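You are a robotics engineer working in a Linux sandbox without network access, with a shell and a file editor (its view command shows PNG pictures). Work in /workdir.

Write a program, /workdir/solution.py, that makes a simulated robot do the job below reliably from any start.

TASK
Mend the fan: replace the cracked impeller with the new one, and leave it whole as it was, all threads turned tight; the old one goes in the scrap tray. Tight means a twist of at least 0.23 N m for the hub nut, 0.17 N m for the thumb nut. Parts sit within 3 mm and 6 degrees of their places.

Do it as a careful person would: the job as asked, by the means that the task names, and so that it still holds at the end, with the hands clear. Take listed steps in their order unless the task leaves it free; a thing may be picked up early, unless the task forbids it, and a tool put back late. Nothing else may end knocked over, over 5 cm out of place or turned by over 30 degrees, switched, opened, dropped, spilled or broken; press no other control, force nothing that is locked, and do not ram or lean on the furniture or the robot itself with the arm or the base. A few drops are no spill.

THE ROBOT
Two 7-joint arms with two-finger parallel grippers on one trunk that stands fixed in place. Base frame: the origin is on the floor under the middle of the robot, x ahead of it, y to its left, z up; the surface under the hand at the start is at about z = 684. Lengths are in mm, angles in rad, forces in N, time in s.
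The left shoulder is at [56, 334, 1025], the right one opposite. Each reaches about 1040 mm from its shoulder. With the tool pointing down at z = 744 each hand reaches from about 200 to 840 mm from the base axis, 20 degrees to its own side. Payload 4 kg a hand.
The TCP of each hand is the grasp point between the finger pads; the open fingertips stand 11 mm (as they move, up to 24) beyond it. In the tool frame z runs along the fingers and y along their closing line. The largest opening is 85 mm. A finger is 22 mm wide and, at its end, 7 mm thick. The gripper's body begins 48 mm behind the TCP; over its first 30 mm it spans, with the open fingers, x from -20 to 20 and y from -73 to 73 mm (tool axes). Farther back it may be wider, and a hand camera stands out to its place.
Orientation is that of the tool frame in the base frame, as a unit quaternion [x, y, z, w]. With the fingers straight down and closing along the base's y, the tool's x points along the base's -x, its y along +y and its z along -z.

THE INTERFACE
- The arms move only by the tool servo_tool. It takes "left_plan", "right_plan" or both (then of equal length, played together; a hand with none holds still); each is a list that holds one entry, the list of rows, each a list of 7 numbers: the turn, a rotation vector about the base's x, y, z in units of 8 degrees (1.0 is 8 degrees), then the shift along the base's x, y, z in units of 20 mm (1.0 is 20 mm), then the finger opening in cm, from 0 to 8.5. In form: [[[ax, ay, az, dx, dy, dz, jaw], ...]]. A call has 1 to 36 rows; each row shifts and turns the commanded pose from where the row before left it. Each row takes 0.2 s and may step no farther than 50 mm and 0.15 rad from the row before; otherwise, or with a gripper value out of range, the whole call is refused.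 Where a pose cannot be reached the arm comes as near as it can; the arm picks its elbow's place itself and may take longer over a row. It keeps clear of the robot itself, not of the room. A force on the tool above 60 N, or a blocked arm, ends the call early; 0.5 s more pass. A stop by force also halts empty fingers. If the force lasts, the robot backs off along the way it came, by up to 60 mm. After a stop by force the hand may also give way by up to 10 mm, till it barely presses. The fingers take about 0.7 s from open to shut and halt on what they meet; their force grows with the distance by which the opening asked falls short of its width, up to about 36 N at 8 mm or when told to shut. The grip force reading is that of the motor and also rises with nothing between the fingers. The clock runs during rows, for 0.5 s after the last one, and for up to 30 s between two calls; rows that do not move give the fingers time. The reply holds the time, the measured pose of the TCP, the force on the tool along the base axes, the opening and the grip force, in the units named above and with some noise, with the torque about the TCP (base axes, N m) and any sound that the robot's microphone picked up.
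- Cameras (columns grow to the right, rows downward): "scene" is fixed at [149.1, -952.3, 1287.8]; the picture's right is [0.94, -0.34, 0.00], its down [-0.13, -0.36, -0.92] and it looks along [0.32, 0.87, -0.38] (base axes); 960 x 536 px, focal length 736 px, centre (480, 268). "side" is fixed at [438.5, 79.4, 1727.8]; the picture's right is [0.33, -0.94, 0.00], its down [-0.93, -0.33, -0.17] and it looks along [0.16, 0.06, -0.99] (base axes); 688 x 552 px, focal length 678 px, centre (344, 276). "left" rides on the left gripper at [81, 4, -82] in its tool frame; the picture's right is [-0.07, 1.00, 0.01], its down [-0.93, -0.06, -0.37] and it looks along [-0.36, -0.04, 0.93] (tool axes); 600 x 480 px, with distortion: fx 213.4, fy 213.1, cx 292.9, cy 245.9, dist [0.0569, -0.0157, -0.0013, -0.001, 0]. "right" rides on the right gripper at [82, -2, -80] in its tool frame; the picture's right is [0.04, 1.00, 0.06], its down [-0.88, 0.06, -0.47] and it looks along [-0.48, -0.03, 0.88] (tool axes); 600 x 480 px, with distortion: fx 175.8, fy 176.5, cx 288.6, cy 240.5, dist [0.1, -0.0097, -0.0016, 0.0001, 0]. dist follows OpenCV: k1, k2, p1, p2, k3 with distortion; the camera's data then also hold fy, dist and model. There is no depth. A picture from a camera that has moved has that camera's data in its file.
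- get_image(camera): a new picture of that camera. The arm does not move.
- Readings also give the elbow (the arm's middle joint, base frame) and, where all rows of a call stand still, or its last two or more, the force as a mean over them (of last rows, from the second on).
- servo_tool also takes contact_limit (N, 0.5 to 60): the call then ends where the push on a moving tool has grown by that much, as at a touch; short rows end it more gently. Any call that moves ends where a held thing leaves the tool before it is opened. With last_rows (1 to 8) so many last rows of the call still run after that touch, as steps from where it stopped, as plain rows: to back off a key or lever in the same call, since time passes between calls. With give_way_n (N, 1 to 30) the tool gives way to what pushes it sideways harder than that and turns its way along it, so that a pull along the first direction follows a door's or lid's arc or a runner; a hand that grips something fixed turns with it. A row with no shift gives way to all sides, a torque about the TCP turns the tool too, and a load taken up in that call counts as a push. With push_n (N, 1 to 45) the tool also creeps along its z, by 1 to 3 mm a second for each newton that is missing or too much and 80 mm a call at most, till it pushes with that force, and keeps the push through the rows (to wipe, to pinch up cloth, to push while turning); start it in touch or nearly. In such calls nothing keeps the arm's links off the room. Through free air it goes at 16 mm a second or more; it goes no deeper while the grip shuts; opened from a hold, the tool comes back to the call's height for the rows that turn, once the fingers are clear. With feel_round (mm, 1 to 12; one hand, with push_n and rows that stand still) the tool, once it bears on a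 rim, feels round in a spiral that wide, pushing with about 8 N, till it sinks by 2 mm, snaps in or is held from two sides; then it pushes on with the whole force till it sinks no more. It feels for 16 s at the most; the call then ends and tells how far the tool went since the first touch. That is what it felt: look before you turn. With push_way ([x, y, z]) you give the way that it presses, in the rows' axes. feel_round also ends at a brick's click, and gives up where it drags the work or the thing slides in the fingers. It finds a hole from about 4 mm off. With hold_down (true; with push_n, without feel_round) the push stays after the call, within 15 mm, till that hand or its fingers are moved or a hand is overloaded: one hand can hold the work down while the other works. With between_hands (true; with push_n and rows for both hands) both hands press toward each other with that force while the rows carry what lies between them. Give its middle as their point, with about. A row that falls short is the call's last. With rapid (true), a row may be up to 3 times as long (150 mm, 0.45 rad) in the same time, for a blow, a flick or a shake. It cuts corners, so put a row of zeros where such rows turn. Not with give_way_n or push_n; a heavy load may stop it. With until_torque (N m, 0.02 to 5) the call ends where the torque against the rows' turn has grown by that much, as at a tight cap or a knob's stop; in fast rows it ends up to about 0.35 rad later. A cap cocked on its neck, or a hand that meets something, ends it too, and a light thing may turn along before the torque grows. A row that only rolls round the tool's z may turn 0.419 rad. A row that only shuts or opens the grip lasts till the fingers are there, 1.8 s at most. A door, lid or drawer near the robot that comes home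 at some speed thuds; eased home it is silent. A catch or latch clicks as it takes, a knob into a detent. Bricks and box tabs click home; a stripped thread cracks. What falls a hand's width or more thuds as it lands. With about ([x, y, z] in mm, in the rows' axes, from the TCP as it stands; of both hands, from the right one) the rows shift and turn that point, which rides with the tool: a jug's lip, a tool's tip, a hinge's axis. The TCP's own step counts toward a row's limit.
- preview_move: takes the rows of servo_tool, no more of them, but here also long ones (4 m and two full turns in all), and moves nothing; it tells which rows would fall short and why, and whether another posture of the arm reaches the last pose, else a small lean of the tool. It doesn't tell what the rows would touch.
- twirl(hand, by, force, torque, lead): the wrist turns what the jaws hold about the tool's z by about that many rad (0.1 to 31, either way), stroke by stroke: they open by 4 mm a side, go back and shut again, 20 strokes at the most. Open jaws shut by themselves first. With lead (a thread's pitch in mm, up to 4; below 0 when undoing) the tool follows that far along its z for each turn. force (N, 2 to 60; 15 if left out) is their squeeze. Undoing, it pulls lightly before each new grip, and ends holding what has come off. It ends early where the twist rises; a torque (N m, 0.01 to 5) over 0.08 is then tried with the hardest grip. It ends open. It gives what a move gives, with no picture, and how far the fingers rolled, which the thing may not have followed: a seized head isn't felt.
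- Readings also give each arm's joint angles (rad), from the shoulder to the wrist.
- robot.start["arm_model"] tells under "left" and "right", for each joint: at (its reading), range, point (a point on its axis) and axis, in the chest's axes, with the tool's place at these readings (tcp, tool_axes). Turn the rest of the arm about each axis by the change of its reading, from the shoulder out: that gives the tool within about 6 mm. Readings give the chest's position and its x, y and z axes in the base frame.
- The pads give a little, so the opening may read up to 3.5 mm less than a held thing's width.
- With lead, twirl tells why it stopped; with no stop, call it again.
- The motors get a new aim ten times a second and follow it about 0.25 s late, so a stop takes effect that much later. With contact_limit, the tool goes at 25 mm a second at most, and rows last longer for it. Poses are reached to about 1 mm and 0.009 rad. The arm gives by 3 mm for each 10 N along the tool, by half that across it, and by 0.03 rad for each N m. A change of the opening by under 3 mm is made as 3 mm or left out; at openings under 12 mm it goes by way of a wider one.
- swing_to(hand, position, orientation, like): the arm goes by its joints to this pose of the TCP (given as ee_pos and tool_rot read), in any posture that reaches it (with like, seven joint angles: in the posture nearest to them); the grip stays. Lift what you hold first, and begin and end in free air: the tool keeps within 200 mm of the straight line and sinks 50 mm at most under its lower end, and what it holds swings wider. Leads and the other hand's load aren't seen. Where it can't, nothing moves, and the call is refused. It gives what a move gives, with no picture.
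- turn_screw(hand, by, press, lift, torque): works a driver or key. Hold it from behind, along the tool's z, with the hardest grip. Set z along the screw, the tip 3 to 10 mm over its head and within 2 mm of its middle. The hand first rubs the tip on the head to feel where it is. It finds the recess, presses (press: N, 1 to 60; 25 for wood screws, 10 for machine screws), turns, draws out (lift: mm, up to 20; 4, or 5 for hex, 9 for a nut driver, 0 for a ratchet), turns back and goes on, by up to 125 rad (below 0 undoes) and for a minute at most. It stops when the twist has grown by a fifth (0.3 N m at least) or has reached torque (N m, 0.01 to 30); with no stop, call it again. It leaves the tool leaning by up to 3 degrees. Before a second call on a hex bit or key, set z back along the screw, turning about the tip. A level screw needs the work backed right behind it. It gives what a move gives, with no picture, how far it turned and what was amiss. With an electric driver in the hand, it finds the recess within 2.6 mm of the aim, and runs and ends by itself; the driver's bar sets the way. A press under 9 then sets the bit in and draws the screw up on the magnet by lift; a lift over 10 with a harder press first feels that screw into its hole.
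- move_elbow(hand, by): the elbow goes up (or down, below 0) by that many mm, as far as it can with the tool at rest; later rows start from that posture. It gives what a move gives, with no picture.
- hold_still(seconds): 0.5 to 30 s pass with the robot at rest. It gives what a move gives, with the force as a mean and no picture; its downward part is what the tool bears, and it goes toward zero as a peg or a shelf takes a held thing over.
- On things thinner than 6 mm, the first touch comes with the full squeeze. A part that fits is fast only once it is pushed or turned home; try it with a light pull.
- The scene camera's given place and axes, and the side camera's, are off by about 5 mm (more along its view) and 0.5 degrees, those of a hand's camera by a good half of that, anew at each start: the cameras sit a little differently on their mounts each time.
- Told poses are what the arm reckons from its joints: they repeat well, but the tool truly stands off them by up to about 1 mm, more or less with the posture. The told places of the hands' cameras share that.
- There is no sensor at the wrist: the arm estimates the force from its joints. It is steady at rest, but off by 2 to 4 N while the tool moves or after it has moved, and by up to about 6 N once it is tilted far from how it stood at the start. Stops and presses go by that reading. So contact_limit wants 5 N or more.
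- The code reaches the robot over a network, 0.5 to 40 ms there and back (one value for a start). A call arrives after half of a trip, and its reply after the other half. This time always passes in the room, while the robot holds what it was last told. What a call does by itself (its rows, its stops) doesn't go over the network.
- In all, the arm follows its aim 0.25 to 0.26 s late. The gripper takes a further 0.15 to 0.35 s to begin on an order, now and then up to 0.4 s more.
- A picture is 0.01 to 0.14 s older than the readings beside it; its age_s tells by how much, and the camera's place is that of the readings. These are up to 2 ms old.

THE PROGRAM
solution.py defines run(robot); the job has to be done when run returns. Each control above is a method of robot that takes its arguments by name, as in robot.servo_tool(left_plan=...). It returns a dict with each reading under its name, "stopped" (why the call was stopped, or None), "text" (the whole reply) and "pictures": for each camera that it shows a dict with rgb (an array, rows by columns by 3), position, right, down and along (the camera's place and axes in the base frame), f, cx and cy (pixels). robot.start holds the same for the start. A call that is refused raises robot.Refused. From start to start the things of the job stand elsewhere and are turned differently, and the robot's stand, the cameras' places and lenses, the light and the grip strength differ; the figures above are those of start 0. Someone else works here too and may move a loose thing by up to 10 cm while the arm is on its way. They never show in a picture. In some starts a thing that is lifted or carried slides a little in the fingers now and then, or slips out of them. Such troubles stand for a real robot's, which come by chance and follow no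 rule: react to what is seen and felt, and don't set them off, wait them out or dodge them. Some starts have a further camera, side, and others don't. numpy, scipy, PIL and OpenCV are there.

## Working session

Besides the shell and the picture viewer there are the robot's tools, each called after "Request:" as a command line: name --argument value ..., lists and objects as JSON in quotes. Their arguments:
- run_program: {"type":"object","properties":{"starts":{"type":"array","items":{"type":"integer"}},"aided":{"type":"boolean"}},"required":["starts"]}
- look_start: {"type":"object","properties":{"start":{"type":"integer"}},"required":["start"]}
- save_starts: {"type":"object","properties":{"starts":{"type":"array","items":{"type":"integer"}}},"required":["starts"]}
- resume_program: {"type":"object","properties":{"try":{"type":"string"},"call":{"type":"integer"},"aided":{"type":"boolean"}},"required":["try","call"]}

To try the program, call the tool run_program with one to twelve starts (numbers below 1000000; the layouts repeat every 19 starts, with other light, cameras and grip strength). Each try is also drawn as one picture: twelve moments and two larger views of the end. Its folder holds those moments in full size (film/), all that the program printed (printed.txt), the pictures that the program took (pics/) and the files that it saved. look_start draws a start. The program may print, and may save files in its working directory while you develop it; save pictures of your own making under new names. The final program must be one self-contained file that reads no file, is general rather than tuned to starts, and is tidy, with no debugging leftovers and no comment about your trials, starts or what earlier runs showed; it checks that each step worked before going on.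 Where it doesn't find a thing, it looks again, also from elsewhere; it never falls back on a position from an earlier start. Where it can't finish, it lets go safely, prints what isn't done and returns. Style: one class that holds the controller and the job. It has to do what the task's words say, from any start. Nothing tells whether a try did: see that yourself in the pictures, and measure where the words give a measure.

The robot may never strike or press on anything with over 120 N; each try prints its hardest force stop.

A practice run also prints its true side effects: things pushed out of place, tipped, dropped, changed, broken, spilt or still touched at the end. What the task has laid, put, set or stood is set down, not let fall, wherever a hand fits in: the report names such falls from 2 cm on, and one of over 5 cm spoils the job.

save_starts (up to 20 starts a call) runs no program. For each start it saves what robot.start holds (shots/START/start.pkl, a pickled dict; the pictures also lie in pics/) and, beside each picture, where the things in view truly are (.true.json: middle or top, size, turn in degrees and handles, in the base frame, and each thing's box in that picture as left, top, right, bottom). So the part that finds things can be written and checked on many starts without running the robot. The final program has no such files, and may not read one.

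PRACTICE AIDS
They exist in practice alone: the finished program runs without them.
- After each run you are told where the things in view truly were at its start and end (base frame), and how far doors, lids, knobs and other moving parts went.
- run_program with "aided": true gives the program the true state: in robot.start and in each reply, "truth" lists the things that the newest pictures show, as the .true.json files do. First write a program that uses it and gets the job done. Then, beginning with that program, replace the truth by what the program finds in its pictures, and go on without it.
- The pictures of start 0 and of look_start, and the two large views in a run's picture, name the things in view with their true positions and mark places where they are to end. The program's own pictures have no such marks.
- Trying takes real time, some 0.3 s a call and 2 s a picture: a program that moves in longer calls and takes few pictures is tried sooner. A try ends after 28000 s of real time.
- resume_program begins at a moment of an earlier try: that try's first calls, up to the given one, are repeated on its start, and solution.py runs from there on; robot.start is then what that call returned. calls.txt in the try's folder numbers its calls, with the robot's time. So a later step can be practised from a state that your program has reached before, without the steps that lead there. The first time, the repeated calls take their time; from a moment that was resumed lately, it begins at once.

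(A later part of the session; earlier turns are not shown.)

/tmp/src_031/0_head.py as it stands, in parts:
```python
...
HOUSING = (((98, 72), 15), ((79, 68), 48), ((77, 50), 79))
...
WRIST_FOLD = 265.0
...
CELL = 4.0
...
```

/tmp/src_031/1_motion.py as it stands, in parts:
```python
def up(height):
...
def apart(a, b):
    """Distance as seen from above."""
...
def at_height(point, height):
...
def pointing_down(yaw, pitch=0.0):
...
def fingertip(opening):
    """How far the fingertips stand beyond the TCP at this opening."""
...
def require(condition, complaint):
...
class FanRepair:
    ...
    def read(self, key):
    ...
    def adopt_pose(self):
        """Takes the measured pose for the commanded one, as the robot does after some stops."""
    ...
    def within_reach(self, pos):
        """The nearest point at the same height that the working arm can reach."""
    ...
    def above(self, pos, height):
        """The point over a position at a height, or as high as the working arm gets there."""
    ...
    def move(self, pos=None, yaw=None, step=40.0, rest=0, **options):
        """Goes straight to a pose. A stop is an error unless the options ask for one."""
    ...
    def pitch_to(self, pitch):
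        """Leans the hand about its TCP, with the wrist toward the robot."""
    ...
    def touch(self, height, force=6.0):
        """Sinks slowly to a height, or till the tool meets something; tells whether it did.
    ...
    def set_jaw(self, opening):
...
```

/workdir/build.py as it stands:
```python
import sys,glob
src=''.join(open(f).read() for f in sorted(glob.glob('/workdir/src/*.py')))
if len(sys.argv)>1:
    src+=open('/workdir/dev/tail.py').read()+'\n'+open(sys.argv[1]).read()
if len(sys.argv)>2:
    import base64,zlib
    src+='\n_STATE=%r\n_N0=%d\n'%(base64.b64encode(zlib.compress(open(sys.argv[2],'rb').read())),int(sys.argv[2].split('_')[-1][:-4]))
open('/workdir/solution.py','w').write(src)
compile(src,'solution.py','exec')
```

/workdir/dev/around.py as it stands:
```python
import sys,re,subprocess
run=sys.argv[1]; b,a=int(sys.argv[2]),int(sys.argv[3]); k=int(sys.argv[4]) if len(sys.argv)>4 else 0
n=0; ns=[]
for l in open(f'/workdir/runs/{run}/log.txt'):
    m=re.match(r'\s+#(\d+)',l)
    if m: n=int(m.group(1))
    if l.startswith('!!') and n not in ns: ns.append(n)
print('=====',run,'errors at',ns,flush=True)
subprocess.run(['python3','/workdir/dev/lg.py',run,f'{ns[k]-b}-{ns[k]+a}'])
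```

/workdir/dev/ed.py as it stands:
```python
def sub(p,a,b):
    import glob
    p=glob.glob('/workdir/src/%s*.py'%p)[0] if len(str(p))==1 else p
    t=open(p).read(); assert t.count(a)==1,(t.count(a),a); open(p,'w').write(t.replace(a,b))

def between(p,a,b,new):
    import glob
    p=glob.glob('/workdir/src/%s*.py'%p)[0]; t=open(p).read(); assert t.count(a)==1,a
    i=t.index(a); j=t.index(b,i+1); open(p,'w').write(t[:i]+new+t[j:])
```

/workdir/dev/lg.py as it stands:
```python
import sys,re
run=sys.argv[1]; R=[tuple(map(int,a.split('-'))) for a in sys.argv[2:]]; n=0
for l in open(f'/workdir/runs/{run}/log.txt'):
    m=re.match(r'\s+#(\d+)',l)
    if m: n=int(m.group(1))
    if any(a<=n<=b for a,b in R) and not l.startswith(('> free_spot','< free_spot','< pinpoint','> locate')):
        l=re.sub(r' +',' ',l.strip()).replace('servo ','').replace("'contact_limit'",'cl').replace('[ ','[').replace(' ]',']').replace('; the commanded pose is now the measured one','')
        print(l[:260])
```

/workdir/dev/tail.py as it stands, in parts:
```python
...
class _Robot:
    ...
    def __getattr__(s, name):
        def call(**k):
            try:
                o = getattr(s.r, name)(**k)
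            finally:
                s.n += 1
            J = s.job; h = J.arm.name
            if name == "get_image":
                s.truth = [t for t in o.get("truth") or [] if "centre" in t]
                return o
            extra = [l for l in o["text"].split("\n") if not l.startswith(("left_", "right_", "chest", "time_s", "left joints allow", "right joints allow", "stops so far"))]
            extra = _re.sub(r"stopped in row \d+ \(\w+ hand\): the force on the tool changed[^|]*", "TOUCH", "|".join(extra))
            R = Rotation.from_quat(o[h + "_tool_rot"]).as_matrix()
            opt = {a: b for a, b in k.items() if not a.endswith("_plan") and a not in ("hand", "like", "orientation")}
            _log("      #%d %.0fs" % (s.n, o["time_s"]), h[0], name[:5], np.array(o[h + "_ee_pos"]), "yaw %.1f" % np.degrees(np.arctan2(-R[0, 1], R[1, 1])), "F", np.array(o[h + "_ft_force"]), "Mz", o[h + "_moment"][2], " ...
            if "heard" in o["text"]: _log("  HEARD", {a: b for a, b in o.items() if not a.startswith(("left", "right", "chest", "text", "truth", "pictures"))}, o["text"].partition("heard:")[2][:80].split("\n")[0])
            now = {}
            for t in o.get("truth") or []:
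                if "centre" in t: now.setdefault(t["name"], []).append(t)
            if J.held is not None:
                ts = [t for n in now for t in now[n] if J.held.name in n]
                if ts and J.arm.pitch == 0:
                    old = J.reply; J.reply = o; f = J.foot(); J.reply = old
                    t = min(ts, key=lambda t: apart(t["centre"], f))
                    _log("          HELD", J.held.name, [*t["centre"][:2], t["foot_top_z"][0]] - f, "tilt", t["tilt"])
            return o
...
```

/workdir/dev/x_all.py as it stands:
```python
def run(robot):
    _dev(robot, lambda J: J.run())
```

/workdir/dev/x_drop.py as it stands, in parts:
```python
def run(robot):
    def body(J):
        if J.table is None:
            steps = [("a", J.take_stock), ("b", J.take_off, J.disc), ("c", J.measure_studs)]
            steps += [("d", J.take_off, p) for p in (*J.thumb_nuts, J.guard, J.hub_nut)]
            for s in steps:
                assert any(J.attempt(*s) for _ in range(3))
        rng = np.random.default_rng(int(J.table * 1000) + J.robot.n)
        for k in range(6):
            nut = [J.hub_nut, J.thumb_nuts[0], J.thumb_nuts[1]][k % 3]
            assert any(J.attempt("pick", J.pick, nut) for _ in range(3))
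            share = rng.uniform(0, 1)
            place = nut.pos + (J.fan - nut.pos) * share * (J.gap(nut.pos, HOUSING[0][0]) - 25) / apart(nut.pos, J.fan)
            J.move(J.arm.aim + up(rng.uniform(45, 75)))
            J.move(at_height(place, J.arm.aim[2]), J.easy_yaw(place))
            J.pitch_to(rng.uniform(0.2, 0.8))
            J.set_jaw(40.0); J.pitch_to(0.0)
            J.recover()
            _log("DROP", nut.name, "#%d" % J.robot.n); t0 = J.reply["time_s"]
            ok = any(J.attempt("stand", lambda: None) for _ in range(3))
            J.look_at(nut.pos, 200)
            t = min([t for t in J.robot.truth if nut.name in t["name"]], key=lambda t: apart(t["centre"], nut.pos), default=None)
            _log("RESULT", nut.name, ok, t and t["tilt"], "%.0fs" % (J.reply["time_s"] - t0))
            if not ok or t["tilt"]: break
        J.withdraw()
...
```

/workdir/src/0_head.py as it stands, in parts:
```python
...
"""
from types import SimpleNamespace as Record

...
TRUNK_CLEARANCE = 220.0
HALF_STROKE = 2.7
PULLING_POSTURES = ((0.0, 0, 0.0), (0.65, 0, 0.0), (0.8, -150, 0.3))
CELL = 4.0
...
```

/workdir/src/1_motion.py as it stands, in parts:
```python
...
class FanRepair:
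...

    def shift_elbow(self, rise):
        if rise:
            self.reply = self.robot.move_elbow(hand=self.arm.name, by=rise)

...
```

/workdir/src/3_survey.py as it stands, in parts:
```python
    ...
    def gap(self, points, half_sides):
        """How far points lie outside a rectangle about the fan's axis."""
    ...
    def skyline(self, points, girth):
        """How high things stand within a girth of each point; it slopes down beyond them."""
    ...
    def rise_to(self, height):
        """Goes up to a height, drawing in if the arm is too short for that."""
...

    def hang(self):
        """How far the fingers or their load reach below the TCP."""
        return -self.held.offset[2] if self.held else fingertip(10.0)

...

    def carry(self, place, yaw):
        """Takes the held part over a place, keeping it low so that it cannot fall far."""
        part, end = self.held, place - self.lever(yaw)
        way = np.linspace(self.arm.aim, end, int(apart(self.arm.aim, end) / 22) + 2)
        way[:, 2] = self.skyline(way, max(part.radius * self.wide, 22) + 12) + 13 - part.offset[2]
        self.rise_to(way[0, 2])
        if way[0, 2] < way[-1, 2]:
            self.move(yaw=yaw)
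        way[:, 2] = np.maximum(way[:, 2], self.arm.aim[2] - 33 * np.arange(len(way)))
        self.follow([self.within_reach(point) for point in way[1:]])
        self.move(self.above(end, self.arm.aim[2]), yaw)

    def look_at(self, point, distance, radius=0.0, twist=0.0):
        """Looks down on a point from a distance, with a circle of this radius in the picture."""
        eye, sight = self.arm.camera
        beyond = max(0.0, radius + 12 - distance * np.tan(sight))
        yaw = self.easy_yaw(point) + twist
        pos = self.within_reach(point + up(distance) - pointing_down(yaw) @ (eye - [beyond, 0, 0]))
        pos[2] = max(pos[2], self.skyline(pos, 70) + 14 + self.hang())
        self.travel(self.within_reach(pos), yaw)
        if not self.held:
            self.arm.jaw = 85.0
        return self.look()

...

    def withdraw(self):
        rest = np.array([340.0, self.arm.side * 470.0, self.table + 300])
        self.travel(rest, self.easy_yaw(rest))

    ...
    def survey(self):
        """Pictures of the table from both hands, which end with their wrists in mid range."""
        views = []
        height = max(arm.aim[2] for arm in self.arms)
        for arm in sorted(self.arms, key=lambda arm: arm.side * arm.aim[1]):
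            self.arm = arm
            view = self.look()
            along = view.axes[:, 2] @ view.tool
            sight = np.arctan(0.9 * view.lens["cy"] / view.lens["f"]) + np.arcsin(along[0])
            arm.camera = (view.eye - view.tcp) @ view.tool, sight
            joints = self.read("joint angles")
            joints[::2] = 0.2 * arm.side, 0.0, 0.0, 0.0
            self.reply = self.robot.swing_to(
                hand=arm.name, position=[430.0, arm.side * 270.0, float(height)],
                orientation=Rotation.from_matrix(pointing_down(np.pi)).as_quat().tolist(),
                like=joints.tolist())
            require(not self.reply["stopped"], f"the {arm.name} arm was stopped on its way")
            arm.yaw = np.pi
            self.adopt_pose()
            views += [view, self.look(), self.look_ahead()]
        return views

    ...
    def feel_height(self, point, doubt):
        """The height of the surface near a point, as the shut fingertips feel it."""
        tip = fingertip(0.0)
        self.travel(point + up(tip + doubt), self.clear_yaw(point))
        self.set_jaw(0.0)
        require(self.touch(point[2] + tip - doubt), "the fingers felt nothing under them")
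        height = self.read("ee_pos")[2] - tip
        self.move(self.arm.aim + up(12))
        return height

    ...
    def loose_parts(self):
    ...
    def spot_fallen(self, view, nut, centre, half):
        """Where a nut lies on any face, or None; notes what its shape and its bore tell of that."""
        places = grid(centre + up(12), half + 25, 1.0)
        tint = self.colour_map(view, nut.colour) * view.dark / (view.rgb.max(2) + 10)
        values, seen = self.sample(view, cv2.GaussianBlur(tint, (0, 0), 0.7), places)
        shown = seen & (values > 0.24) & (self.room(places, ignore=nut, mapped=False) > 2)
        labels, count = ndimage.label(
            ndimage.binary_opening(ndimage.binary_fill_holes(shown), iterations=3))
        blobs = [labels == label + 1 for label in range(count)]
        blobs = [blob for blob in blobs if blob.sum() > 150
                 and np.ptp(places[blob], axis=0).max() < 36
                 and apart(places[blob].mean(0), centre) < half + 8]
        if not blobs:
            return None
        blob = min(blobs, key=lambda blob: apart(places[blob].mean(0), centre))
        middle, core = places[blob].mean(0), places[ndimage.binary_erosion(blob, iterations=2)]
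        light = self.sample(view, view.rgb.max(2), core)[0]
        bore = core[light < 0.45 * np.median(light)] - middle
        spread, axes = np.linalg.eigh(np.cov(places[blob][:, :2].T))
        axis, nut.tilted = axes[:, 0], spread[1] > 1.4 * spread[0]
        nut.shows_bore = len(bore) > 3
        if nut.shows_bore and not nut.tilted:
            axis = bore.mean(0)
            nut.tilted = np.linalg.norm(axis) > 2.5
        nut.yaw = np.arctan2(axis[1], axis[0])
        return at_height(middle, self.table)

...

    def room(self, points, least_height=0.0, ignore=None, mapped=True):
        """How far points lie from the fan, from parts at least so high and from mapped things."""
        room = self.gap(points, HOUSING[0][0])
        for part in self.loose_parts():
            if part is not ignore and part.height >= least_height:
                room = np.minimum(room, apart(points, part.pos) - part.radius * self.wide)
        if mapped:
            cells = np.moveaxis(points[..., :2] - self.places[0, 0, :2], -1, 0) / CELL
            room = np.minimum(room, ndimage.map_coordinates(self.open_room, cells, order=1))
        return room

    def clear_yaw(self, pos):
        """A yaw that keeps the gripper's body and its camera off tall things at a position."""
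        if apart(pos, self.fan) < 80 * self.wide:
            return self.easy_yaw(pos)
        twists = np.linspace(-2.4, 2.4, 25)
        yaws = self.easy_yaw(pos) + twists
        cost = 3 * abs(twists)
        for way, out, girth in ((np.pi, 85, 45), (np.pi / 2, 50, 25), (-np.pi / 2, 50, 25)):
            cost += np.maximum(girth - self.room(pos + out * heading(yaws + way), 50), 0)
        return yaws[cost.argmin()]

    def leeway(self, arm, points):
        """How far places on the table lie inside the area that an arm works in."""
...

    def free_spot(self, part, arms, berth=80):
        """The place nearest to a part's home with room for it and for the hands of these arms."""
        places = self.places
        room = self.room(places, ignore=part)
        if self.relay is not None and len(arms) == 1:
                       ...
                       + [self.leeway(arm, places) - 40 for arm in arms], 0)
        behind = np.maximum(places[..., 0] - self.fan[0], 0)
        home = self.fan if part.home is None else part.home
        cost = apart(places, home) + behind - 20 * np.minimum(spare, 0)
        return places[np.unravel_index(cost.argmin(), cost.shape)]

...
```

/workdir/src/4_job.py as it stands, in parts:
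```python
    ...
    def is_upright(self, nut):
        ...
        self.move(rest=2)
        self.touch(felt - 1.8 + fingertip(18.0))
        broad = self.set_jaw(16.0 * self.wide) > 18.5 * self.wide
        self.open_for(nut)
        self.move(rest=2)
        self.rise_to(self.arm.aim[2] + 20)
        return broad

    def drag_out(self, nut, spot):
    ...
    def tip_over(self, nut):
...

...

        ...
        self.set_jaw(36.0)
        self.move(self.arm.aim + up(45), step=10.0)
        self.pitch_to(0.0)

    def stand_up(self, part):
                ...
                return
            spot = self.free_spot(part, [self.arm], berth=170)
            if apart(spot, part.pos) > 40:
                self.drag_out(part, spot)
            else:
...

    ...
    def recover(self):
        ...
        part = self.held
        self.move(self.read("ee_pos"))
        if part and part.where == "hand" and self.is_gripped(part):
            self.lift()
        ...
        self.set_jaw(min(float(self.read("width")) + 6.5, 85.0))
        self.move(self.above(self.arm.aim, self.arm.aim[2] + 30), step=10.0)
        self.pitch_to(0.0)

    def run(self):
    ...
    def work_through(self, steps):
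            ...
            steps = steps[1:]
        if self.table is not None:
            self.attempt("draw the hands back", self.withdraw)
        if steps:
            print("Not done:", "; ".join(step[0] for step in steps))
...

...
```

```bash
cd /workdir; cat > /tmp/e.py <<'EOF'
exec(open('/workdir/dev/ed.py').read())
sub(0,"from types import","from contextlib import suppress\nfrom types import")
sub(0,"HALF_STROKE = 2.7\n","TIPPING_SPAN = 538.0\nHALF_STROKE = 2.7\n")
sub(3,'''            joints = self.read("joint angles")
            joints[::2] = 0.2 * arm.side, 0.0, 0.0, 0.0
            self.reply = self.robot.swing_to(
                hand=arm.name, position=[430.0, arm.side * 270.0, float(height)],
                orientation=Rotation.from_matrix(pointing_down(np.pi)).as_quat().tolist(),
                like=joints.tolist())
            require(not self.reply["stopped"], f"the {arm.name} arm was stopped on its way")
            arm.yaw = np.pi
            self.adopt_pose()
''','''            self.swing_home(height)
''')
sub(1,'''    def shift_elbow''','''    def swing_home(self, height):
        """Swings the arm to a place before its shoulder, with elbow up and wrist in mid range."""
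        arm, joints = self.arm, abs(self.read("joint angles"))
        joints[::2] = 0.2 * arm.side, 0.0, 0.0, 0.0
        self.reply = self.robot.swing_to(
            hand=arm.name, position=[430.0, arm.side * 270.0, float(height)], like=joints.tolist(),
            orientation=Rotation.from_matrix(pointing_down(np.pi)).as_quat().tolist())
        arm.pitch = 0.0
        self.adopt_pose()
        require(not self.reply["stopped"], f"the {arm.name} arm was stopped on its way")

    def shift_elbow''')
sub(3,'''    def withdraw(self):''','''    def untangle(self):
        """Takes the empty hand up and brings the arm back into its usual posture."""
        height = self.table + 235
        with suppress(RuntimeError):
            self.move(self.above(self.arm.aim, self.arm.aim[2] + 35), step=10.0)
        with suppress(RuntimeError):
            self.pitch_to(0.0)
        with suppress(RuntimeError):
            self.rise_to(height)
        require(self.arm.aim[2] > height - 40, f"the {self.arm.name} arm cannot rise")
        self.swing_home(height + 40)

    def withdraw(self):''')
between(3,'''    def free_spot''','''        behind = np.maximum''','''    def free_spot(self, part, arms):
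        """The place nearest to a part's home with room for it and for the hands of these arms."""
        places = self.places
        room = self.room(places, ignore=part)
        if self.relay is not None and len(arms) == 1:
            room = np.minimum(room, apart(places, self.relay) - self.new.radius * self.wide)
        spares = [room - part.radius * self.wide - 34, self.room(places, 50, part) - 80]
        spares += [self.leeway(arm, places) - 40 for arm in arms]
        if part.fallen:
            spares += [spares[1] - 70, 12 - 3 * abs(apart(places, arms[0].shoulder) - TIPPING_SPAN)]
''')
sub(3,"20 * np.minimum(spare, 0)","20 * np.minimum(np.min(spares, 0), 0)")
sub(4,'''        self.touch(felt - 1.8 + fingertip(18.0))
        broad = self.set_jaw(16.0 * self.wide) > 18.5 * self.wide
''','''        self.touch(felt - 2.3 + fingertip(18.0))
        halted = self.set_jaw(16.0 * self.wide) > 18.5 * self.wide
        rode_up = self.read("ee_pos")[2] - fingertip(18.0) > felt - 0.6
''')
sub(4,"        return broad\n","        return halted or rode_up\n")
sub(4,'''        self.move(self.arm.aim + up(45), step=10.0)
        self.pitch_to(0.0)
''','''        self.untangle()
''')
sub(4,'''            spot = self.free_spot(part, [self.arm], berth=170)
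            if apart(spot, part.pos) > 40:''','''            spot = self.free_spot(part, [self.arm])
            if apart(spot, part.pos) > 24:''')
sub(4,'''        self.move(self.above(self.arm.aim, self.arm.aim[2] + 30), step=10.0)
        self.pitch_to(0.0)
''','''        if self.table is not None:
            self.untangle()
''')
sub(4,'''        self.move(self.read("ee_pos"))
        if part and part.where == "hand" and self.is_gripped''','''        with suppress(RuntimeError):
            self.move(self.read("ee_pos"))
        if part and part.where == "hand" and self.is_gripped''')
sub('/workdir/dev/x_drop.py','J.pitch_to(rng.uniform(0.2, 0.8))\n            J.set_jaw(40.0); J.pitch_to(0.0)','with suppress(RuntimeError): J.pitch_to(rng.uniform(0.2, 0.8))\n            J.set_jaw(40.0)')
sub('/workdir/dev/x_drop.py','range(6)','range(5)')
sub('/workdir/dev/tail.py','"j7", o[h + "_joint angles"][6]','"j7", o[h + "_joint angles"][6], "j5", o[h + "_joint angles"][4]')
EOF
python3 /tmp/e.py; python3 build.py dev/x_drop.py; cat > dev/drops.sh <<'EOF'
for d in /workdir/runs/$1_*; do echo "== ${d##*/}"; sed -n '/^DROP/,$p' $d/log.txt | grep "^DROP\|^RESULT\|CMP\|^> tip_over\|^> drag_out\|^< is_upright True\|^!! \(tip\|drag\|is_up\|look_r\|pinp\)" | sed 's/  */ /g; s/RuntimeError//; s/ CMP.* tilt //; s/^> \(...\).*/\1/; s/< is_upright //' | cut -c1-60 | awk '{printf "%s ", $0} /^RESULT/{print ""}' | cut -c1-600; echo; done
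EOF
```

```text
(no output)
```

Request:
run_program --starts '[38,49,42,113,108,54,110,78]' --aided true

```text
start 38: the program ran to its end; ended at 1412 s after 827 calls; force stops 0; side effects: fan nut on the floor; picture: runs/032_start38/film.png
truly, at the start (base frame, mm): new impeller middle [509.0, 305.0, 695.0], turned 135.0 degrees; finger guard middle [647.0, 120.0, 760.0], turned -87.0 degrees; hub nut middle [647.0, 120.0, 752.0], turned -87.0 degrees; thumb nut middle [643.0, 183.0, 753.0], turned -87.0 degrees; thumb nut middle [650.0, 56.0, 753.0], turned -87.0 degrees; front disc middle [647.0, 120.0, 766.0], turned -87.0 degrees; cracked impeller middle [648.0, 120.0, 734.0], turned -87.0 degrees; scrap tray top [656.0, -84.0, 687.0], turned -53.0 degrees; scrap tray middle [656.0, -84.0, 697.0], turned -53.0 degrees
truly, at the end (base frame, mm): new impeller middle [509.0, 305.0, 695.0], turned 135.0 degrees; finger guard middle [454.0, -63.0, 701.0], turned -114.0 degrees; hub nut middle [379.0, -20.0, 691.0], turned 39.0 degrees; thumb nut middle [465.0, 29.0, 690.0], turned -39.0 degrees; front disc middle [660.0, 324.0, 721.0], turned -68.0 degrees; cracked impeller middle [648.0, 120.0, 734.0], turned -87.0 degrees; scrap tray top [656.0, -84.0, 687.0], turned -53.0 degrees
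Trouble when trying to stand: the left arm was stopped: stopped in row 1 (left hand): the held thing left the tool; the commanded pose is now the measured one
Trouble when trying to stand: the thumb nut is nowhere to be seen
Trouble when trying to stand: the thumb nut is nowhere to be seen
Trouble when trying to stand: the thumb nut is nowhere to be seen

start 49: the program ran to its end; ended at 1181 s after 705 calls; force stops 0; side effects: none; picture: runs/032_start49/film.png
truly, at the start (base frame, mm): new impeller middle [456.0, -267.0, 818.0], turned -45.0 degrees; finger guard middle [572.0, 52.0, 896.0], turned -93.0 degrees; hub nut middle [572.0, 52.0, 887.0], turned -93.0 degrees; thumb nut middle [576.0, 121.0, 887.0], turned -93.0 degrees; thumb nut middle [567.0, -17.0, 887.0], turned -93.0 degrees; front disc middle [572.0, 52.0, 903.0], turned -93.0 degrees; cracked impeller middle [573.0, 52.0, 865.0], turned -93.0 degrees; scrap tray top [664.0, 237.0, 808.0], turned -16.0 degrees; scrap tray middle [664.0, 237.0, 820.0], turned -16.0 degrees
truly, at the end (base frame, mm): new impeller middle [456.0, -267.0, 818.0], turned -45.0 degrees; finger guard middle [396.0, -114.0, 825.0], turned -117.0 degrees; hub nut middle [578.0, -265.0, 813.0], turned 147.0 degrees; thumb nut middle [593.0, 354.0, 812.0], turned -126.0 degrees; thumb nut middle [606.0, -191.0, 812.0], turned -178.0 degrees; front disc middle [397.0, 208.0, 849.0], turned -60.0 degrees; cracked impeller middle [573.0, 52.0, 865.0], turned -93.0 degrees; scrap tray top [665.0, 237.0, 808.0], turned -16.0 degrees
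Trouble when trying to stand: the thumb nut found no footing
Trouble when trying to stand: the right arm was stopped: stopped in row 1 (right hand): the held thing left the tool; the commanded pose is now the measured one

start 42: the program ran to its end; ended at 1535 s after 862 calls; force stops 0; side effects: none; picture: runs/032_start42/film.png
truly, at the start (base frame, mm): new impeller middle [436.0, 120.0, 818.0], turned -145.0 degrees; finger guard middle [639.0, 3.0, 900.0], turned -84.0 degrees; hub nut middle [639.0, 3.0, 891.0], turned -84.0 degrees; thumb nut middle [631.0, 74.0, 891.0], turned -84.0 degrees; thumb nut middle [646.0, -68.0, 891.0], turned -84.0 degrees; front disc middle [639.0, 3.0, 908.0], turned -84.0 degrees; cracked impeller middle [640.0, 3.0, 867.0], turned -84.0 degrees; scrap tray top [684.0, -240.0, 808.0], turned -89.0 degrees; scrap tray middle [684.0, -240.0, 820.0], turned -89.0 degrees
truly, at the end (base frame, mm): new impeller middle [436.0, 120.0, 818.0], turned -145.0 degrees; finger guard middle [404.0, -235.0, 825.0], turned -107.0 degrees; hub nut middle [396.0, -65.0, 812.0], turned -106.0 degrees; thumb nut middle [502.0, 195.0, 812.0], turned 63.0 degrees; thumb nut middle [590.0, -341.0, 812.0], turned -151.0 degrees; front disc middle [645.0, 221.0, 850.0], turned -64.0 degrees; cracked impeller middle [640.0, 3.0, 867.0], turned -84.0 degrees; scrap tray top [687.0, -240.0, 808.0], turned -91.0 degrees

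start 113: the program ran to its end; ended at 955 s after 573 calls; force stops 0; side effects: none; picture: runs/032_start113/film.png
truly, at the start (base frame, mm): new impeller middle [505.0, 27.0, 668.0], turned -177.0 degrees; finger guard middle [459.0, -130.0, 733.0], turned -97.0 degrees; hub nut middle [459.0, -130.0, 725.0], turned -97.0 degrees; thumb nut middle [467.0, -64.0, 726.0], turned -97.0 degrees; thumb nut middle [451.0, -197.0, 726.0], turned -97.0 degrees; front disc middle [459.0, -130.0, 739.0], turned -97.0 degrees; cracked impeller middle [460.0, -131.0, 707.0], turned -97.0 degrees; scrap tray top [345.0, -426.0, 661.0], turned -40.0 degrees; scrap tray middle [345.0, -426.0, 670.0], turned -40.0 degrees
truly, at the end (base frame, mm): new impeller middle [507.0, 29.0, 668.0], turned -173.0 degrees; finger guard middle [291.0, 76.0, 674.0], turned -63.0 degrees; hub nut middle [638.0, -293.0, 664.0], turned 8.0 degrees; thumb nut middle [588.0, -423.0, 664.0], turned -135.0 degrees; thumb nut middle [461.0, -248.0, 664.0], turned -166.0 degrees; front disc middle [276.0, -112.0, 694.0], turned -78.0 degrees; cracked impeller middle [460.0, -131.0, 707.0], turned -97.0 degrees; scrap tray top [345.0, -426.0, 661.0], turned -40.0 degrees; scrap tray middle [345.0, -426.0, 670.0], turned -40.0 degrees

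start 108: the program ran to its end; ended at 1108 s after 697 calls; force stops 0; side effects: none; picture: runs/032_start108/film.png
truly, at the start (base frame, mm): new impeller middle [523.0, -357.0, 631.0], turned -128.0 degrees; finger guard middle [601.0, -1.0, 694.0], turned -91.0 degrees; hub nut middle [601.0, -1.0, 686.0], turned -91.0 degrees; thumb nut middle [603.0, 64.0, 687.0], turned -91.0 degrees; thumb nut middle [600.0, -67.0, 687.0], turned -91.0 degrees; front disc middle [601.0, -1.0, 699.0], turned -91.0 degrees; cracked impeller middle [602.0, -1.0, 669.0], turned -91.0 degrees; scrap tray top [541.0, 365.0, 623.0], turned -52.0 degrees; scrap tray middle [541.0, 365.0, 632.0], turned -52.0 degrees; leaflet middle [895.0, 59.0, 737.0], turned -73.0 degrees
truly, at the end (base frame, mm): new impeller middle [523.0, -357.0, 631.0], turned -128.0 degrees; finger guard middle [392.0, 143.0, 636.0], turned -67.0 degrees; hub nut middle [610.0, -261.0, 681.0], turned -17.0 degrees; thumb nut middle [407.0, 54.0, 626.0], turned 119.0 degrees; thumb nut middle [563.0, -464.0, 626.0], turned 164.0 degrees; front disc middle [606.0, -216.0, 655.0], turned -112.0 degrees; cracked impeller middle [602.0, -1.0, 669.0], turned -91.0 degrees; scrap tray top [541.0, 365.0, 623.0], turned -52.0 degrees; scrap tray middle [541.0, 365.0, 632.0], turned -52.0 degrees
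Trouble when trying to stand: the hub nut is nowhere to be seen
Trouble when trying to stand: the hub nut is nowhere to be seen
Trouble when trying to stand: the hub nut is nowhere to be seen

start 54: the program ran to its end; ended at 985 s after 568 calls; force stops 2, the hardest at 108 N; side effects: none; picture: runs/032_start54/film.png
truly, at the start (base frame, mm): new impeller middle [577.0, 214.0, 702.0], turned 94.0 degrees; finger guard middle [614.0, 36.0, 766.0], turned -91.0 degrees; hub nut middle [614.0, 36.0, 759.0], turned -91.0 degrees; thumb nut middle [615.0, 99.0, 759.0], turned -91.0 degrees; thumb nut middle [614.0, -27.0, 759.0], turned -91.0 degrees; front disc middle [614.0, 36.0, 772.0], turned -91.0 degrees; cracked impeller middle [615.0, 36.0, 740.0], turned -91.0 degrees; scrap tray top [455.0, -137.0, 694.0], turned -73.0 degrees; scrap tray middle [455.0, -137.0, 703.0], turned -73.0 degrees; leaflet middle [836.0, -82.0, 803.0], turned -90.0 degrees
truly, at the end (base frame, mm): new impeller middle [574.0, 214.0, 702.0], turned 96.0 degrees; finger guard middle [432.0, 248.0, 708.0], turned -75.0 degrees; hub nut middle [598.0, 307.0, 697.0], turned -95.0 degrees; thumb nut middle [677.0, 198.0, 697.0], turned 142.0 degrees; thumb nut middle [531.0, -25.0, 697.0], turned 149.0 degrees; front disc middle [457.0, 68.0, 727.0], turned -96.0 degrees; cracked impeller middle [615.0, 36.0, 740.0], turned -91.0 degrees; scrap tray top [455.0, -137.0, 694.0], turned -73.0 degrees
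Trouble when trying to b: the front disc found no footing
Trouble when trying to stand: the left arm was stopped: stopped in row 1 (left hand): the force on the tool passed its limit at 100 N (the readings are from after the stop); the commanded pose is now the measured one
Trouble when trying to stand: the left arm was stopped: stopped in row 1 (left hand): the arm was blocked (hand on something outside); the commanded pose is now the measured one
Trouble when trying to stand: the left arm was stopped: stopped in row 1 (left hand): the force on the tool passed its limit at 108 N (the readings are from after the stop); the commanded pose is now the measured one

start 110: the program ran to its end; ended at 465 s after 242 calls; force stops 0; side effects: none; picture: runs/032_start110/film.png
truly, at the start (base frame, mm): new impeller middle [627.0, -147.0, 666.0], turned 52.0 degrees; finger guard middle [589.0, 109.0, 733.0], turned -86.0 degrees; hub nut middle [589.0, 109.0, 725.0], turned -86.0 degrees; thumb nut middle [585.0, 175.0, 725.0], turned -86.0 degrees; thumb nut middle [594.0, 43.0, 725.0], turned -86.0 degrees; front disc middle [589.0, 109.0, 739.0], turned -86.0 degrees; cracked impeller middle [590.0, 109.0, 706.0], turned -86.0 degrees; scrap tray top [603.0, 328.0, 658.0], turned -114.0 degrees; scrap tray middle [603.0, 328.0, 667.0], turned -114.0 degrees; leaflet middle [831.0, 62.0, 771.0], turned -79.0 degrees
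truly, at the end (base frame, mm): new impeller middle [627.0, -147.0, 666.0], turned 52.0 degrees; finger guard middle [361.0, 244.0, 672.0], turned -79.0 degrees; hub nut middle [465.0, 88.0, 661.0], turned -66.0 degrees; thumb nut middle [480.0, 280.0, 661.0], turned -174.0 degrees; thumb nut middle [581.0, -74.0, 661.0], turned 164.0 degrees; front disc middle [425.0, -48.0, 692.0], turned -109.0 degrees; cracked impeller middle [590.0, 109.0, 706.0], turned -86.0 degrees; scrap tray top [603.0, 328.0, 658.0], turned -114.0 degrees; scrap tray middle [603.0, 328.0, 667.0], turned -114.0 degrees; leaflet middle [831.0, 62.0, 771.0], turned -79.0 degrees
Traceback (most recent call last):
  File "solution.py", line 1389, in _dev
    body(J)
    ~~~~^^^
  File "solution.py", line 1410, in body
    J.set_jaw(40.0)
    ~~~~~~~~~^^^^^^
  File "solution.py", line 275, in set_jaw
    self.move()
    ~~~~~~~~~^^
  File "solution.py", line 210, in move
    stop = self.play(rows, **options)
  File "solution.py", line 195, in play
    raise RuntimeError(f"a pose is out of the {arm.name} arm's reach")
RuntimeError: a pose is out of the left arm's reach

start 78: the program ran to its end; ended at 1195 s after 746 calls; force stops 0; side effects: fan nut was dropped, not set down; picture: runs/032_start78/film.png
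truly, at the start (base frame, mm): new impeller middle [421.0, -267.0, 839.0], turned 73.0 degrees; finger guard middle [537.0, 30.0, 914.0], turned -87.0 degrees; hub nut middle [537.0, 30.0, 905.0], turned -87.0 degrees; thumb nut middle [533.0, 103.0, 905.0], turned -87.0 degrees; thumb nut middle [540.0, -44.0, 905.0], turned -87.0 degrees; front disc middle [537.0, 30.0, 920.0], turned -87.0 degrees; cracked impeller middle [538.0, 30.0, 884.0], turned -87.0 degrees; scrap tray top [469.0, 262.0, 830.0], turned 131.0 degrees; scrap tray middle [469.0, 262.0, 841.0], turned 131.0 degrees
truly, at the end (base frame, mm): 
Trouble when trying to stand: the hub nut is nowhere to be seen
Trouble when trying to stand: the hub nut is nowhere to be seen
Trouble when trying to stand: the hub nut is nowhere to be seen
```

```bash
cd /workdir; bash dev/drops.sh 032
```

```text
== 032_start108
DROP hub nut #257 0 dra 0 True RESULT hub nut True 0 48s 
0 DROP thumb nut #318 dra 180 tip 0 True RESULT thumb nut True 0 128s 
0 DROP thumb nut #426 90 dra 90 tip 0 True RESULT thumb nut True 0 98s 
0 DROP hub nut #517 4 4 4 4 4 4 4 4 4 RESULT hub nut False 4 213s 

== 032_start110

== 032_start113
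DROP hub nut #256 180 dra 180 tip 90 tip 0 True RESULT hub nut True 0 116s 
0 DROP thumb nut #352 0 True RESULT thumb nut True 0 29s 
0 DROP thumb nut #398 170 dra 180 tip 90 tip 0 True RESULT thumb nut True 0 146s 
0 DROP hub nut #508 0 True RESULT hub nut True 0 18s 
0 DROP thumb nut #549 0 True RESULT thumb nut True 0 30s 

== 032_start38
DROP hub nut #276 90 dra 90 tip 180 tip 90 tip 0 True RESULT hub nut True 0 157s 
0 DROP thumb nut #397 dra 169 tip 90 tip 0 tip 90 tip 167 tip !! tip_over ('the left arm was stopped: stopped in row 1 (le 0 tip 90 tip 180 tip 90 tip 0 True RESULT thumb nut True 0 448s 
0 DROP thumb nut #664 0 0 0 RESULT thumb nut False 0 179s 

== 032_start42
DROP hub nut #311 180 dra 180 tip 90 tip 0 True RESULT hub nut True 0 126s 
0 DROP thumb nut #412 90 dra 90 tip 180 tip 90 tip 0 True RESULT thumb nut True 0 186s 
0 DROP thumb nut #549 0 True RESULT thumb nut True 0 34s 
0 DROP hub nut #597 90 90 dra 90 tip 180 tip 88 tip 0 True RESULT hub nut True 0 180s 
0 DROP thumb nut #728 90 dra 90 dra 90 tip tip 90 tip 0 True RESULT thumb nut True 0 211s 

== 032_start49
DROP hub nut #249 0 0 True RESULT hub nut True 0 34s 
0 0 DROP thumb nut #315 90 dra 90 tip 0 True RESULT thumb nut True 0 91s 
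0 DROP thumb nut #404 90 dra !! drag_out ('the thumb nut found no footing') 90 tip 180 tip 90 dra 90 tip 0 True RESULT thumb nut True 0 206s 
0 DROP hub nut #564 180 dra 180 tip 90 tip 0 True RESULT hub nut True 0 132s 
0 DROP thumb nut #662 0 !! is_upright ('the right arm was stopped: stopped in row 1  0 True RESULT thumb nut True 0 56s 

== 032_start54
DROP hub nut #282 0 True RESULT hub nut True 0 18s 
0 DROP thumb nut #322 0 True RESULT thumb nut True 0 29s 
0 DROP thumb nut #370 0 True RESULT thumb nut True 0 30s 
0 DROP hub nut #416 180 dra 180 tip 90 tip 0 True RESULT hub nut True 0 125s 
0 DROP thumb nut #514 0 !! is_upright ('the left arm was stopped: stopped in row 1 ( 0 !! is_upright ('the left arm was stopped: stopped in row 1 ( 0 !! is_upright ('the left arm was stopped: stopped in row 1 ( RESULT thumb nut False 0 72s 

== 032_start78
DROP hub nut #269 180 dra 180 tip 90 tip 0 True RESULT hub nut True 0 129s 
0 DROP thumb nut #376 0 True RESULT thumb nut True 0 28s 
0 DROP thumb nut #421 dra tip 90 tip 0 True RESULT thumb nut True 0 172s 
0 DROP hub nut #561 RESULT hub nut False None 209s 
```

```bash
cd /workdir; cp -r src /tmp/src_032; python3 dev/around.py 032_start54 12 14 0 | cut -c1-150;  python3 dev/around.py 032_start54 9 2 1 | cut -c1-200; python3 - <<'EOF'
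import re
L=open('/workdir/runs/032_start38/log.txt').read().split('\n')
for i,l in enumerate(L):
    if l.startswith('> is_upright [thumb') and L[i-1].endswith('tilt 0'):
        j=i
        while not (L[j].startswith('< is_upright') or L[j].startswith('!! is_up')): j+=1
        print('\n'.join(re.sub(' +',' ',x)[:110] for x in [L[i-1]]+L[max(i,j-7):j+1])); print()
EOF
```

```text
===== 032_start54 errors at [64, 524, 541, 558]
#52 94s l [614.6 35.5 841.] yaw 151.9 F [0.1 -1.7 -0.1] Mz 0.21 w 36.7 0.0 j7 -0.117 j5 0.213
#53 97s l [614.2 36.3 819.6] yaw 151.9 F [-0.3 -0.9 0.3] Mz 0.18 w 36.7 0.0 j7 -0.136 j5 0.241 {cl: 6.0}
#54 98s l [614.1 36.1 819.8] yaw 151.9 F [-0.9 -1.5 0.9] Mz 0.21 w 26.0 95.9 j7 -0.136 j5 0.241
#55 101s l [614.2 36.2 837.3] yaw 151.9 F [-0.5 -1. -1.4] Mz 0.11 w 26.0 95.7 j7 -0.131 j5 0.236 {cl: 50} heard: pop
HEARD {'stopped': None, 'time_s': 100.8, 'heard': 'pop'} pop
HELD front disc [-0.9 0.2 0.5] tilt 0
#56 102s l [614.3 36.2 837.3] yaw 151.9 F [-0.6 -1. -1.5] Mz 0.11 w 26.0 95.5 j7 -0.131 j5 0.236
HELD front disc [0. 0.2 0.5] tilt 0
#57 103s l [614.3 36.3 837.8] yaw 151.9 F [-0.7 -0.7 -1.1] Mz 0.18 w 26.0 95.9 j7 -0.131 j5 0.236 {cl: 12}
HELD front disc [0. 0.1 -0.] tilt 0
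> set_down [[440. 52. 689.9]] #57
#58 104s l [614.1 35.8 881.7] yaw 151.9 F [-0.2 -0.5 -0.4] Mz 0.07 w 26.0 95.2 j7 -0.119 j5 0.223
HELD front disc [-0.8 0.6 0.1] tilt 0
#59 106s l [438.9 52.9 854.9] yaw 151.9 F [-0.3 -1.3 0.1] Mz 0.11 w 26.0 96.1 j7 -0.328 j5 0.215
HELD front disc [-0.6 0.5 -0.1] tilt 0
#60 107s l [439.3 53. 854.8] yaw 132.2 F [-2. -0.4 0.8] Mz 0.16 w 18.7 2.2 j7 -0.161 j5 0.421
HELD front disc [3.2 2.6 -88.] tilt 17
#61 107s l [439.2 53.1 854.5] yaw 132.4 F [-1.9 -0.4 0.8] Mz 0.16 w 0.0 45.5 j7 -0.161 j5 0.417 {cl: 6.0} stopped in row 1 (left hand): the held thing
HELD front disc [13.3 15.5 -78.7] tilt 0
#62 115s l [439.5 52.8 784.4] yaw 132.4 F [-0.6 -0.6 1.3] Mz 0.13 w 0.0 76.2 j7 -0.218 j5 0.489 {cl: 6.0}
HELD front disc [14. 13.8 -9.6] tilt 0
#63 116s l [439.6 52.6 781.7] yaw 132.4 F [-0.5 -0.4 1.9] Mz 0.25 w 0.0 76.4 j7 -0.222 j5 0.49 {cl: 6.0} TOUCH
HELD front disc [13.9 14. -6.9] tilt 0
#64 117s l [439.7 52.4 781.7] yaw 132.4 F [-0.1 -0.9 1.3] Mz 0.14 w 0.0 76.3 j7 -0.22 j5 0.49 {cl: 6.0} TOUCH
HELD front disc [13.8 14.2 -6.9] tilt 0
!! set_down RuntimeError('the front disc found no footing')
!! take_off RuntimeError('the front disc found no footing')
> recover [] #64
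#65 118s l [439.5 52.6 781.7] yaw 132.4 F [-0.3 -0.8 1.1] Mz 0.14 w 0.0 76.8 j7 -0.22 j5 0.489
HELD front disc [14. 14. -6.9] tilt 0
#66 119s l [439.6 52.5 782.1] yaw 132.4 F [-0.4 -0.6 2.1] Mz 0.27 w 5.9 0.2 j7 -0.22 j5 0.489
#67 121s l [439.8 52.5 816.5] yaw 132.5 F [-1.3 0.7 0.9] Mz 0.05 w 5.9 0.2 j7 -0.187 j5 0.449
#68 122s l [439.8 52.3 816.5] yaw 132.4 F [-1.3 -0.1 1.4] Mz 0.09 w 5.9 0.1 j7 -0.194 j5 0.452
#69 123s l [439.7 52.5 925.8] yaw 132.5 F [-2.3 -0.6 -0.1] Mz -0.01 w 5.9 0.0 j7 -0.096 j5 0.337
#70 125s l swing [430. 269.7 964.9] yaw 179.8 F [-1. -0.7 0.3] Mz 0.13 w 5.9 0.1 j7 -0.25 j5 0.091 {'position': [430.0, 270.0, 964.9370621035954]}
> stand_up [front disc] #70
> look_round [[440. 52. 689.9]] #70
#71 128s l [406.2 70.8 886.7] yaw 143.8 F [-1.2 -0.2 1.2] Mz 0.15 w 5.9 0.2 j7 -0.278 j5 0.286
#72 131s l [405.6 70.4 886.2] yaw 143.9 F [-1.6 0. 1.4] Mz 0.17 w 85.1 0.1 j7 -0.279 j5 0.286
#73 PIC
vote white [450.5 62.5 689.9] 0.21
vote white [456.5 68.5 689.9] 0.95
vote blue [579. 213.5 689.9] 0.65
< look_round view
> pinpoint [front disc,[456.5 68.5 689.9]] #73
#74 132s l [409.3 94. 850.] yaw 146.8 F [-0.3 -1.8 0.7] Mz 0.16 w 85.1 0.1 j7 -0.304 j5 0.309
#75 133s l [409. 93.9 850.4] yaw 146.8 F [-0.5 -1.8 0.3] Mz 0.11 w 85.1 0.0 j7 -0.304 j5 0.309
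#76 PIC
vote white [456.5 68.5 689.9] 0.95
#77 134s l [510.7 241.5 805.4] yaw 135.1 F [-1.6 -1.1 0.4] Mz 0.13 w 85.1 0.1 j7 0.234 j5 0.407
#78 135s l [510. 241.5 805.6] yaw 135.2 F [-1. -1.6 -0.2] Mz 0.14 w 85.1 0.0 j7 0.23 j5 0.408
===== 032_start54 errors at [64, 524, 541, 558]
#515 912s l [484. 3.6 885.2] yaw 143.0 F [-0.1 0.7 1.4] Mz 0.22 w 47.3 0.1 j7 -0.326 j5 0.419
#516 913s l [483. 4.2 886.1] yaw 143.0 F [-0.1 1.6 1.4] Mz 0.17 w 85.1 0.1 j7 -0.326 j5 0.417
#517 PIC
vote white [457.2 68.3 689.9] 0.95
vote grey [438.5 235.6 689.9] 0.02
vote grey [318.5 222.1 689.9] 0.12
vote brass [676.7 197.5 689.9] 0.93
vote red [598.3 305.9 689.9] 0.82
vote blue [576. 213.5 689.9] 0.62
< look_round view
> pinpoint [thumb nut,[518.2 -14.5 689.9]] #517
#518 914s l [447.3 31.3 801.9] yaw 143.0 F [-0.6 0.4 2.5] Mz 0.03 w 85.1 0.4 j7 -0.412 j5 0.48
#519 915s l [447.2 31.6 801.8] yaw 143.0 F [-0.4 0.4 2.2] Mz 0.04 w 85.1 0.1 j7 -0.414 j5 0.482
#520 PIC
CMP thumb nut [531.6 -25. 689.9] err [0.6 0. -0.1] yaw -161.3 149.0 tilt 0
> is_upright [thumb nut] #520
> feel_height [[531.6 -25. 702.8],12] #520
#521 916s l [447.1 31.8 803.] yaw 143.0 F [-0.8 0. 2.1] Mz 0.03 w 85.1 0.0 j7 -0.412 j5 0.48
#522 918s l [531.6 -24.2 803.1] yaw 108.4 F [-2. 0.4 1.3] Mz 0.25 w 85.1 0.0 j7 0.211 j5 0.613
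#523 919s l [539.1 -23.3 751.6] yaw 109.0 F [2.9 5.7 19.8] Mz 0.29 w 85.6 1.4 j7 0.166 j5 0.658
#524 921s l [542.8 -24.3 758.7] yaw 108.8 F [-4. -1.3 6.5] Mz 0.03 w 0.0 71.1 j7 0.159 j5 0.665 stopped in row 1 (left hand): the force on the tool passed its limit at 100 N (the readings are from aft
!! feel_height RuntimeError('the left arm was stopped: stopped in row 1 (left hand): the force on the tool passed its limit at 100 N (the readings are from after the stop)')
!! is_upright RuntimeError('the left arm was stopped: stopped in row 1 (left hand): the force on the tool passed its limit at 100 N (the readings are from after the stop)')
!! stand_up RuntimeError('the left arm was stopped: stopped in row 1 (left hand): the force on the tool passed its limit at 100 N (the readings are from after the stop)')
> recover [] #524
#525 922s l [544.6 -23.4 759.1] yaw 108.7 F [-0.5 -1.6 3.9] Mz 0.12 w 0.0 71.4 j7 0.222 j5 0.627
#526 923s l [543.8 -23.5 759.2] yaw 108.7 F [-1.2 -1.4 3.5] Mz 0.08 w 5.9 0.0 j7 0.22 j5 0.628
 CMP thumb nut [476. 3.2 683.8] err [ 3. 1.2 -0.2] yaw -163.9 -173.0 tilt 0
> is_upright [thumb nut] #476
< is_upright False

 CMP thumb nut [473.6 18.3 683.8] err [ 0.6 2.3 -0.2] yaw -102.0 -134.0 tilt 0
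> is_upright [thumb nut] #535
< is_upright False

 CMP thumb nut [462.9 26. 683.8] err [-0.1 -1. -0.2] yaw -120.2 -44.0 tilt 0
 #633 1193s l servo [462.9 25.9 732.9] yaw 142.9 F [-2.1 1.6 -0.5] Mz 0.12 w 0.0 30.3 j7 -0.344 j5 0.419 
< feel_height 696.737
 #634 1194s l servo [463. 25.8 732.9] yaw 142.9 F [-2.2 1.7 -0.6] Mz 0.13 w 31.9 0.1 j7 -0.344 j5 0.419 
 #635 1196s l servo [463. 26.3 718.1] yaw 142.9 F [-0.8 1.1 -1.2] Mz 0.12 w 31.9 0.0 j7 -0.351 j5 0.428 {'cont
 #636 1198s l servo [463.6 25.8 720.8] yaw 142.9 F [-0.7 0.9 3.6] Mz 0.14 w 15.1 0.8 j7 -0.351 j5 0.428 
 #637 1200s l servo [463.4 25.9 720.9] yaw 142.9 F [-0.6 0.8 -1.4] Mz 0.13 w 31.9 0.2 j7 -0.349 j5 0.426 
 #638 1200s l servo [462.5 26.2 738.4] yaw 142.9 F [-0.5 0.8 0.4] Mz -0.01 w 31.9 0.0 j7 -0.339 j5 0.412 
< is_upright True
```

```bash
cd /workdir; cat > /tmp/e.py <<'EOF'
exec(open('/workdir/dev/ed.py').read())
sub(3,'''        self.travel(point + up(tip + doubt), self.clear_yaw(point))
        self.set_jaw(0.0)
''','''        self.rise_to(point[2] + tip + doubt)
        self.set_jaw(0.0)
        self.travel(point + up(tip + doubt), self.clear_yaw(point))
''')
between(3,'''    def hang(self):''','''    def carry(''','''    def safe_height(self, points):
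        """The heights of the TCP at which the hand and its load clear everything at these points."""
        hang = -self.held.offset[2] if self.held else fingertip(10.0)
        return self.skyline(points, 70) + 14 + hang

    def travel(self, pos, yaw):
        """Takes the hand to a pose, high enough to clear what stands on the way."""
        way = np.linspace(self.arm.aim, pos, 40)
        height = max(self.safe_height(way).max(), way[:, 2].min())
        self.rise_to(height)
        spans = apart(way, self.arm.shoulder)
        if spans.min() < WRIST_FOLD - 15:
            self.move(self.within_reach(at_height(way[spans.argmin()], self.arm.aim[2])))
        self.move(self.within_reach(at_height(pos, max(height, pos[2]))), yaw)
        for level in (height, self.safe_height(pos)):
            if self.above(pos, level)[2] < self.arm.aim[2] - 0.1:
                self.move(self.above(pos, level), step=25.0)
        if pos[2] < self.arm.aim[2] - 0.1:
            require(not self.move(pos, step=5.0, contact_limit=20), "the hand met something")

''')
sub(3,"max(pos[2], self.skyline(pos, 70) + 14 + self.hang())","max(pos[2], self.safe_height(pos))")
sub(3,'''        shown = seen & (values > 0.24) & (self.room(places, ignore=nut, mapped=False) > 2)
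''','''        shown = seen & (values > 0.24) & (self.gap(places, HOUSING[1][0]) > 0)
        for other in (self.tray,) if nut is self.hub_nut else (*self.thumb_nuts, self.old):
            if other is not nut:
                shown &= apart(places, other.pos) > other.radius * self.wide + 2
''')
between(3,'''    def room(''','''    def clear_yaw''','''    def room(self, points, least_height=0.0, ignore=None):
        """How far points lie from anything on the table that is at least so high."""
        cells = np.moveaxis(points[..., :2] - self.places[0, 0, :2], -1, 0) / CELL
        room = ndimage.map_coordinates(self.open_room, cells, order=1)
        for part in self.loose_parts():
            if part is not ignore and part.height >= least_height:
                room = np.minimum(room, apart(points, part.pos) - part.radius * self.wide)
        return np.minimum(room, self.gap(points, HOUSING[0][0]))

''')
EOF
python3 /tmp/e.py; grep -n "hang" src/*; python3 build.py dev/x_all.py; cp -r src /tmp/src_033
```

```text
src/3_survey.py:30:        hang = -self.held.offset[2] if self.held else fingertip(10.0)
src/3_survey.py:31:        return self.skyline(points, 70) + 14 + hang
```

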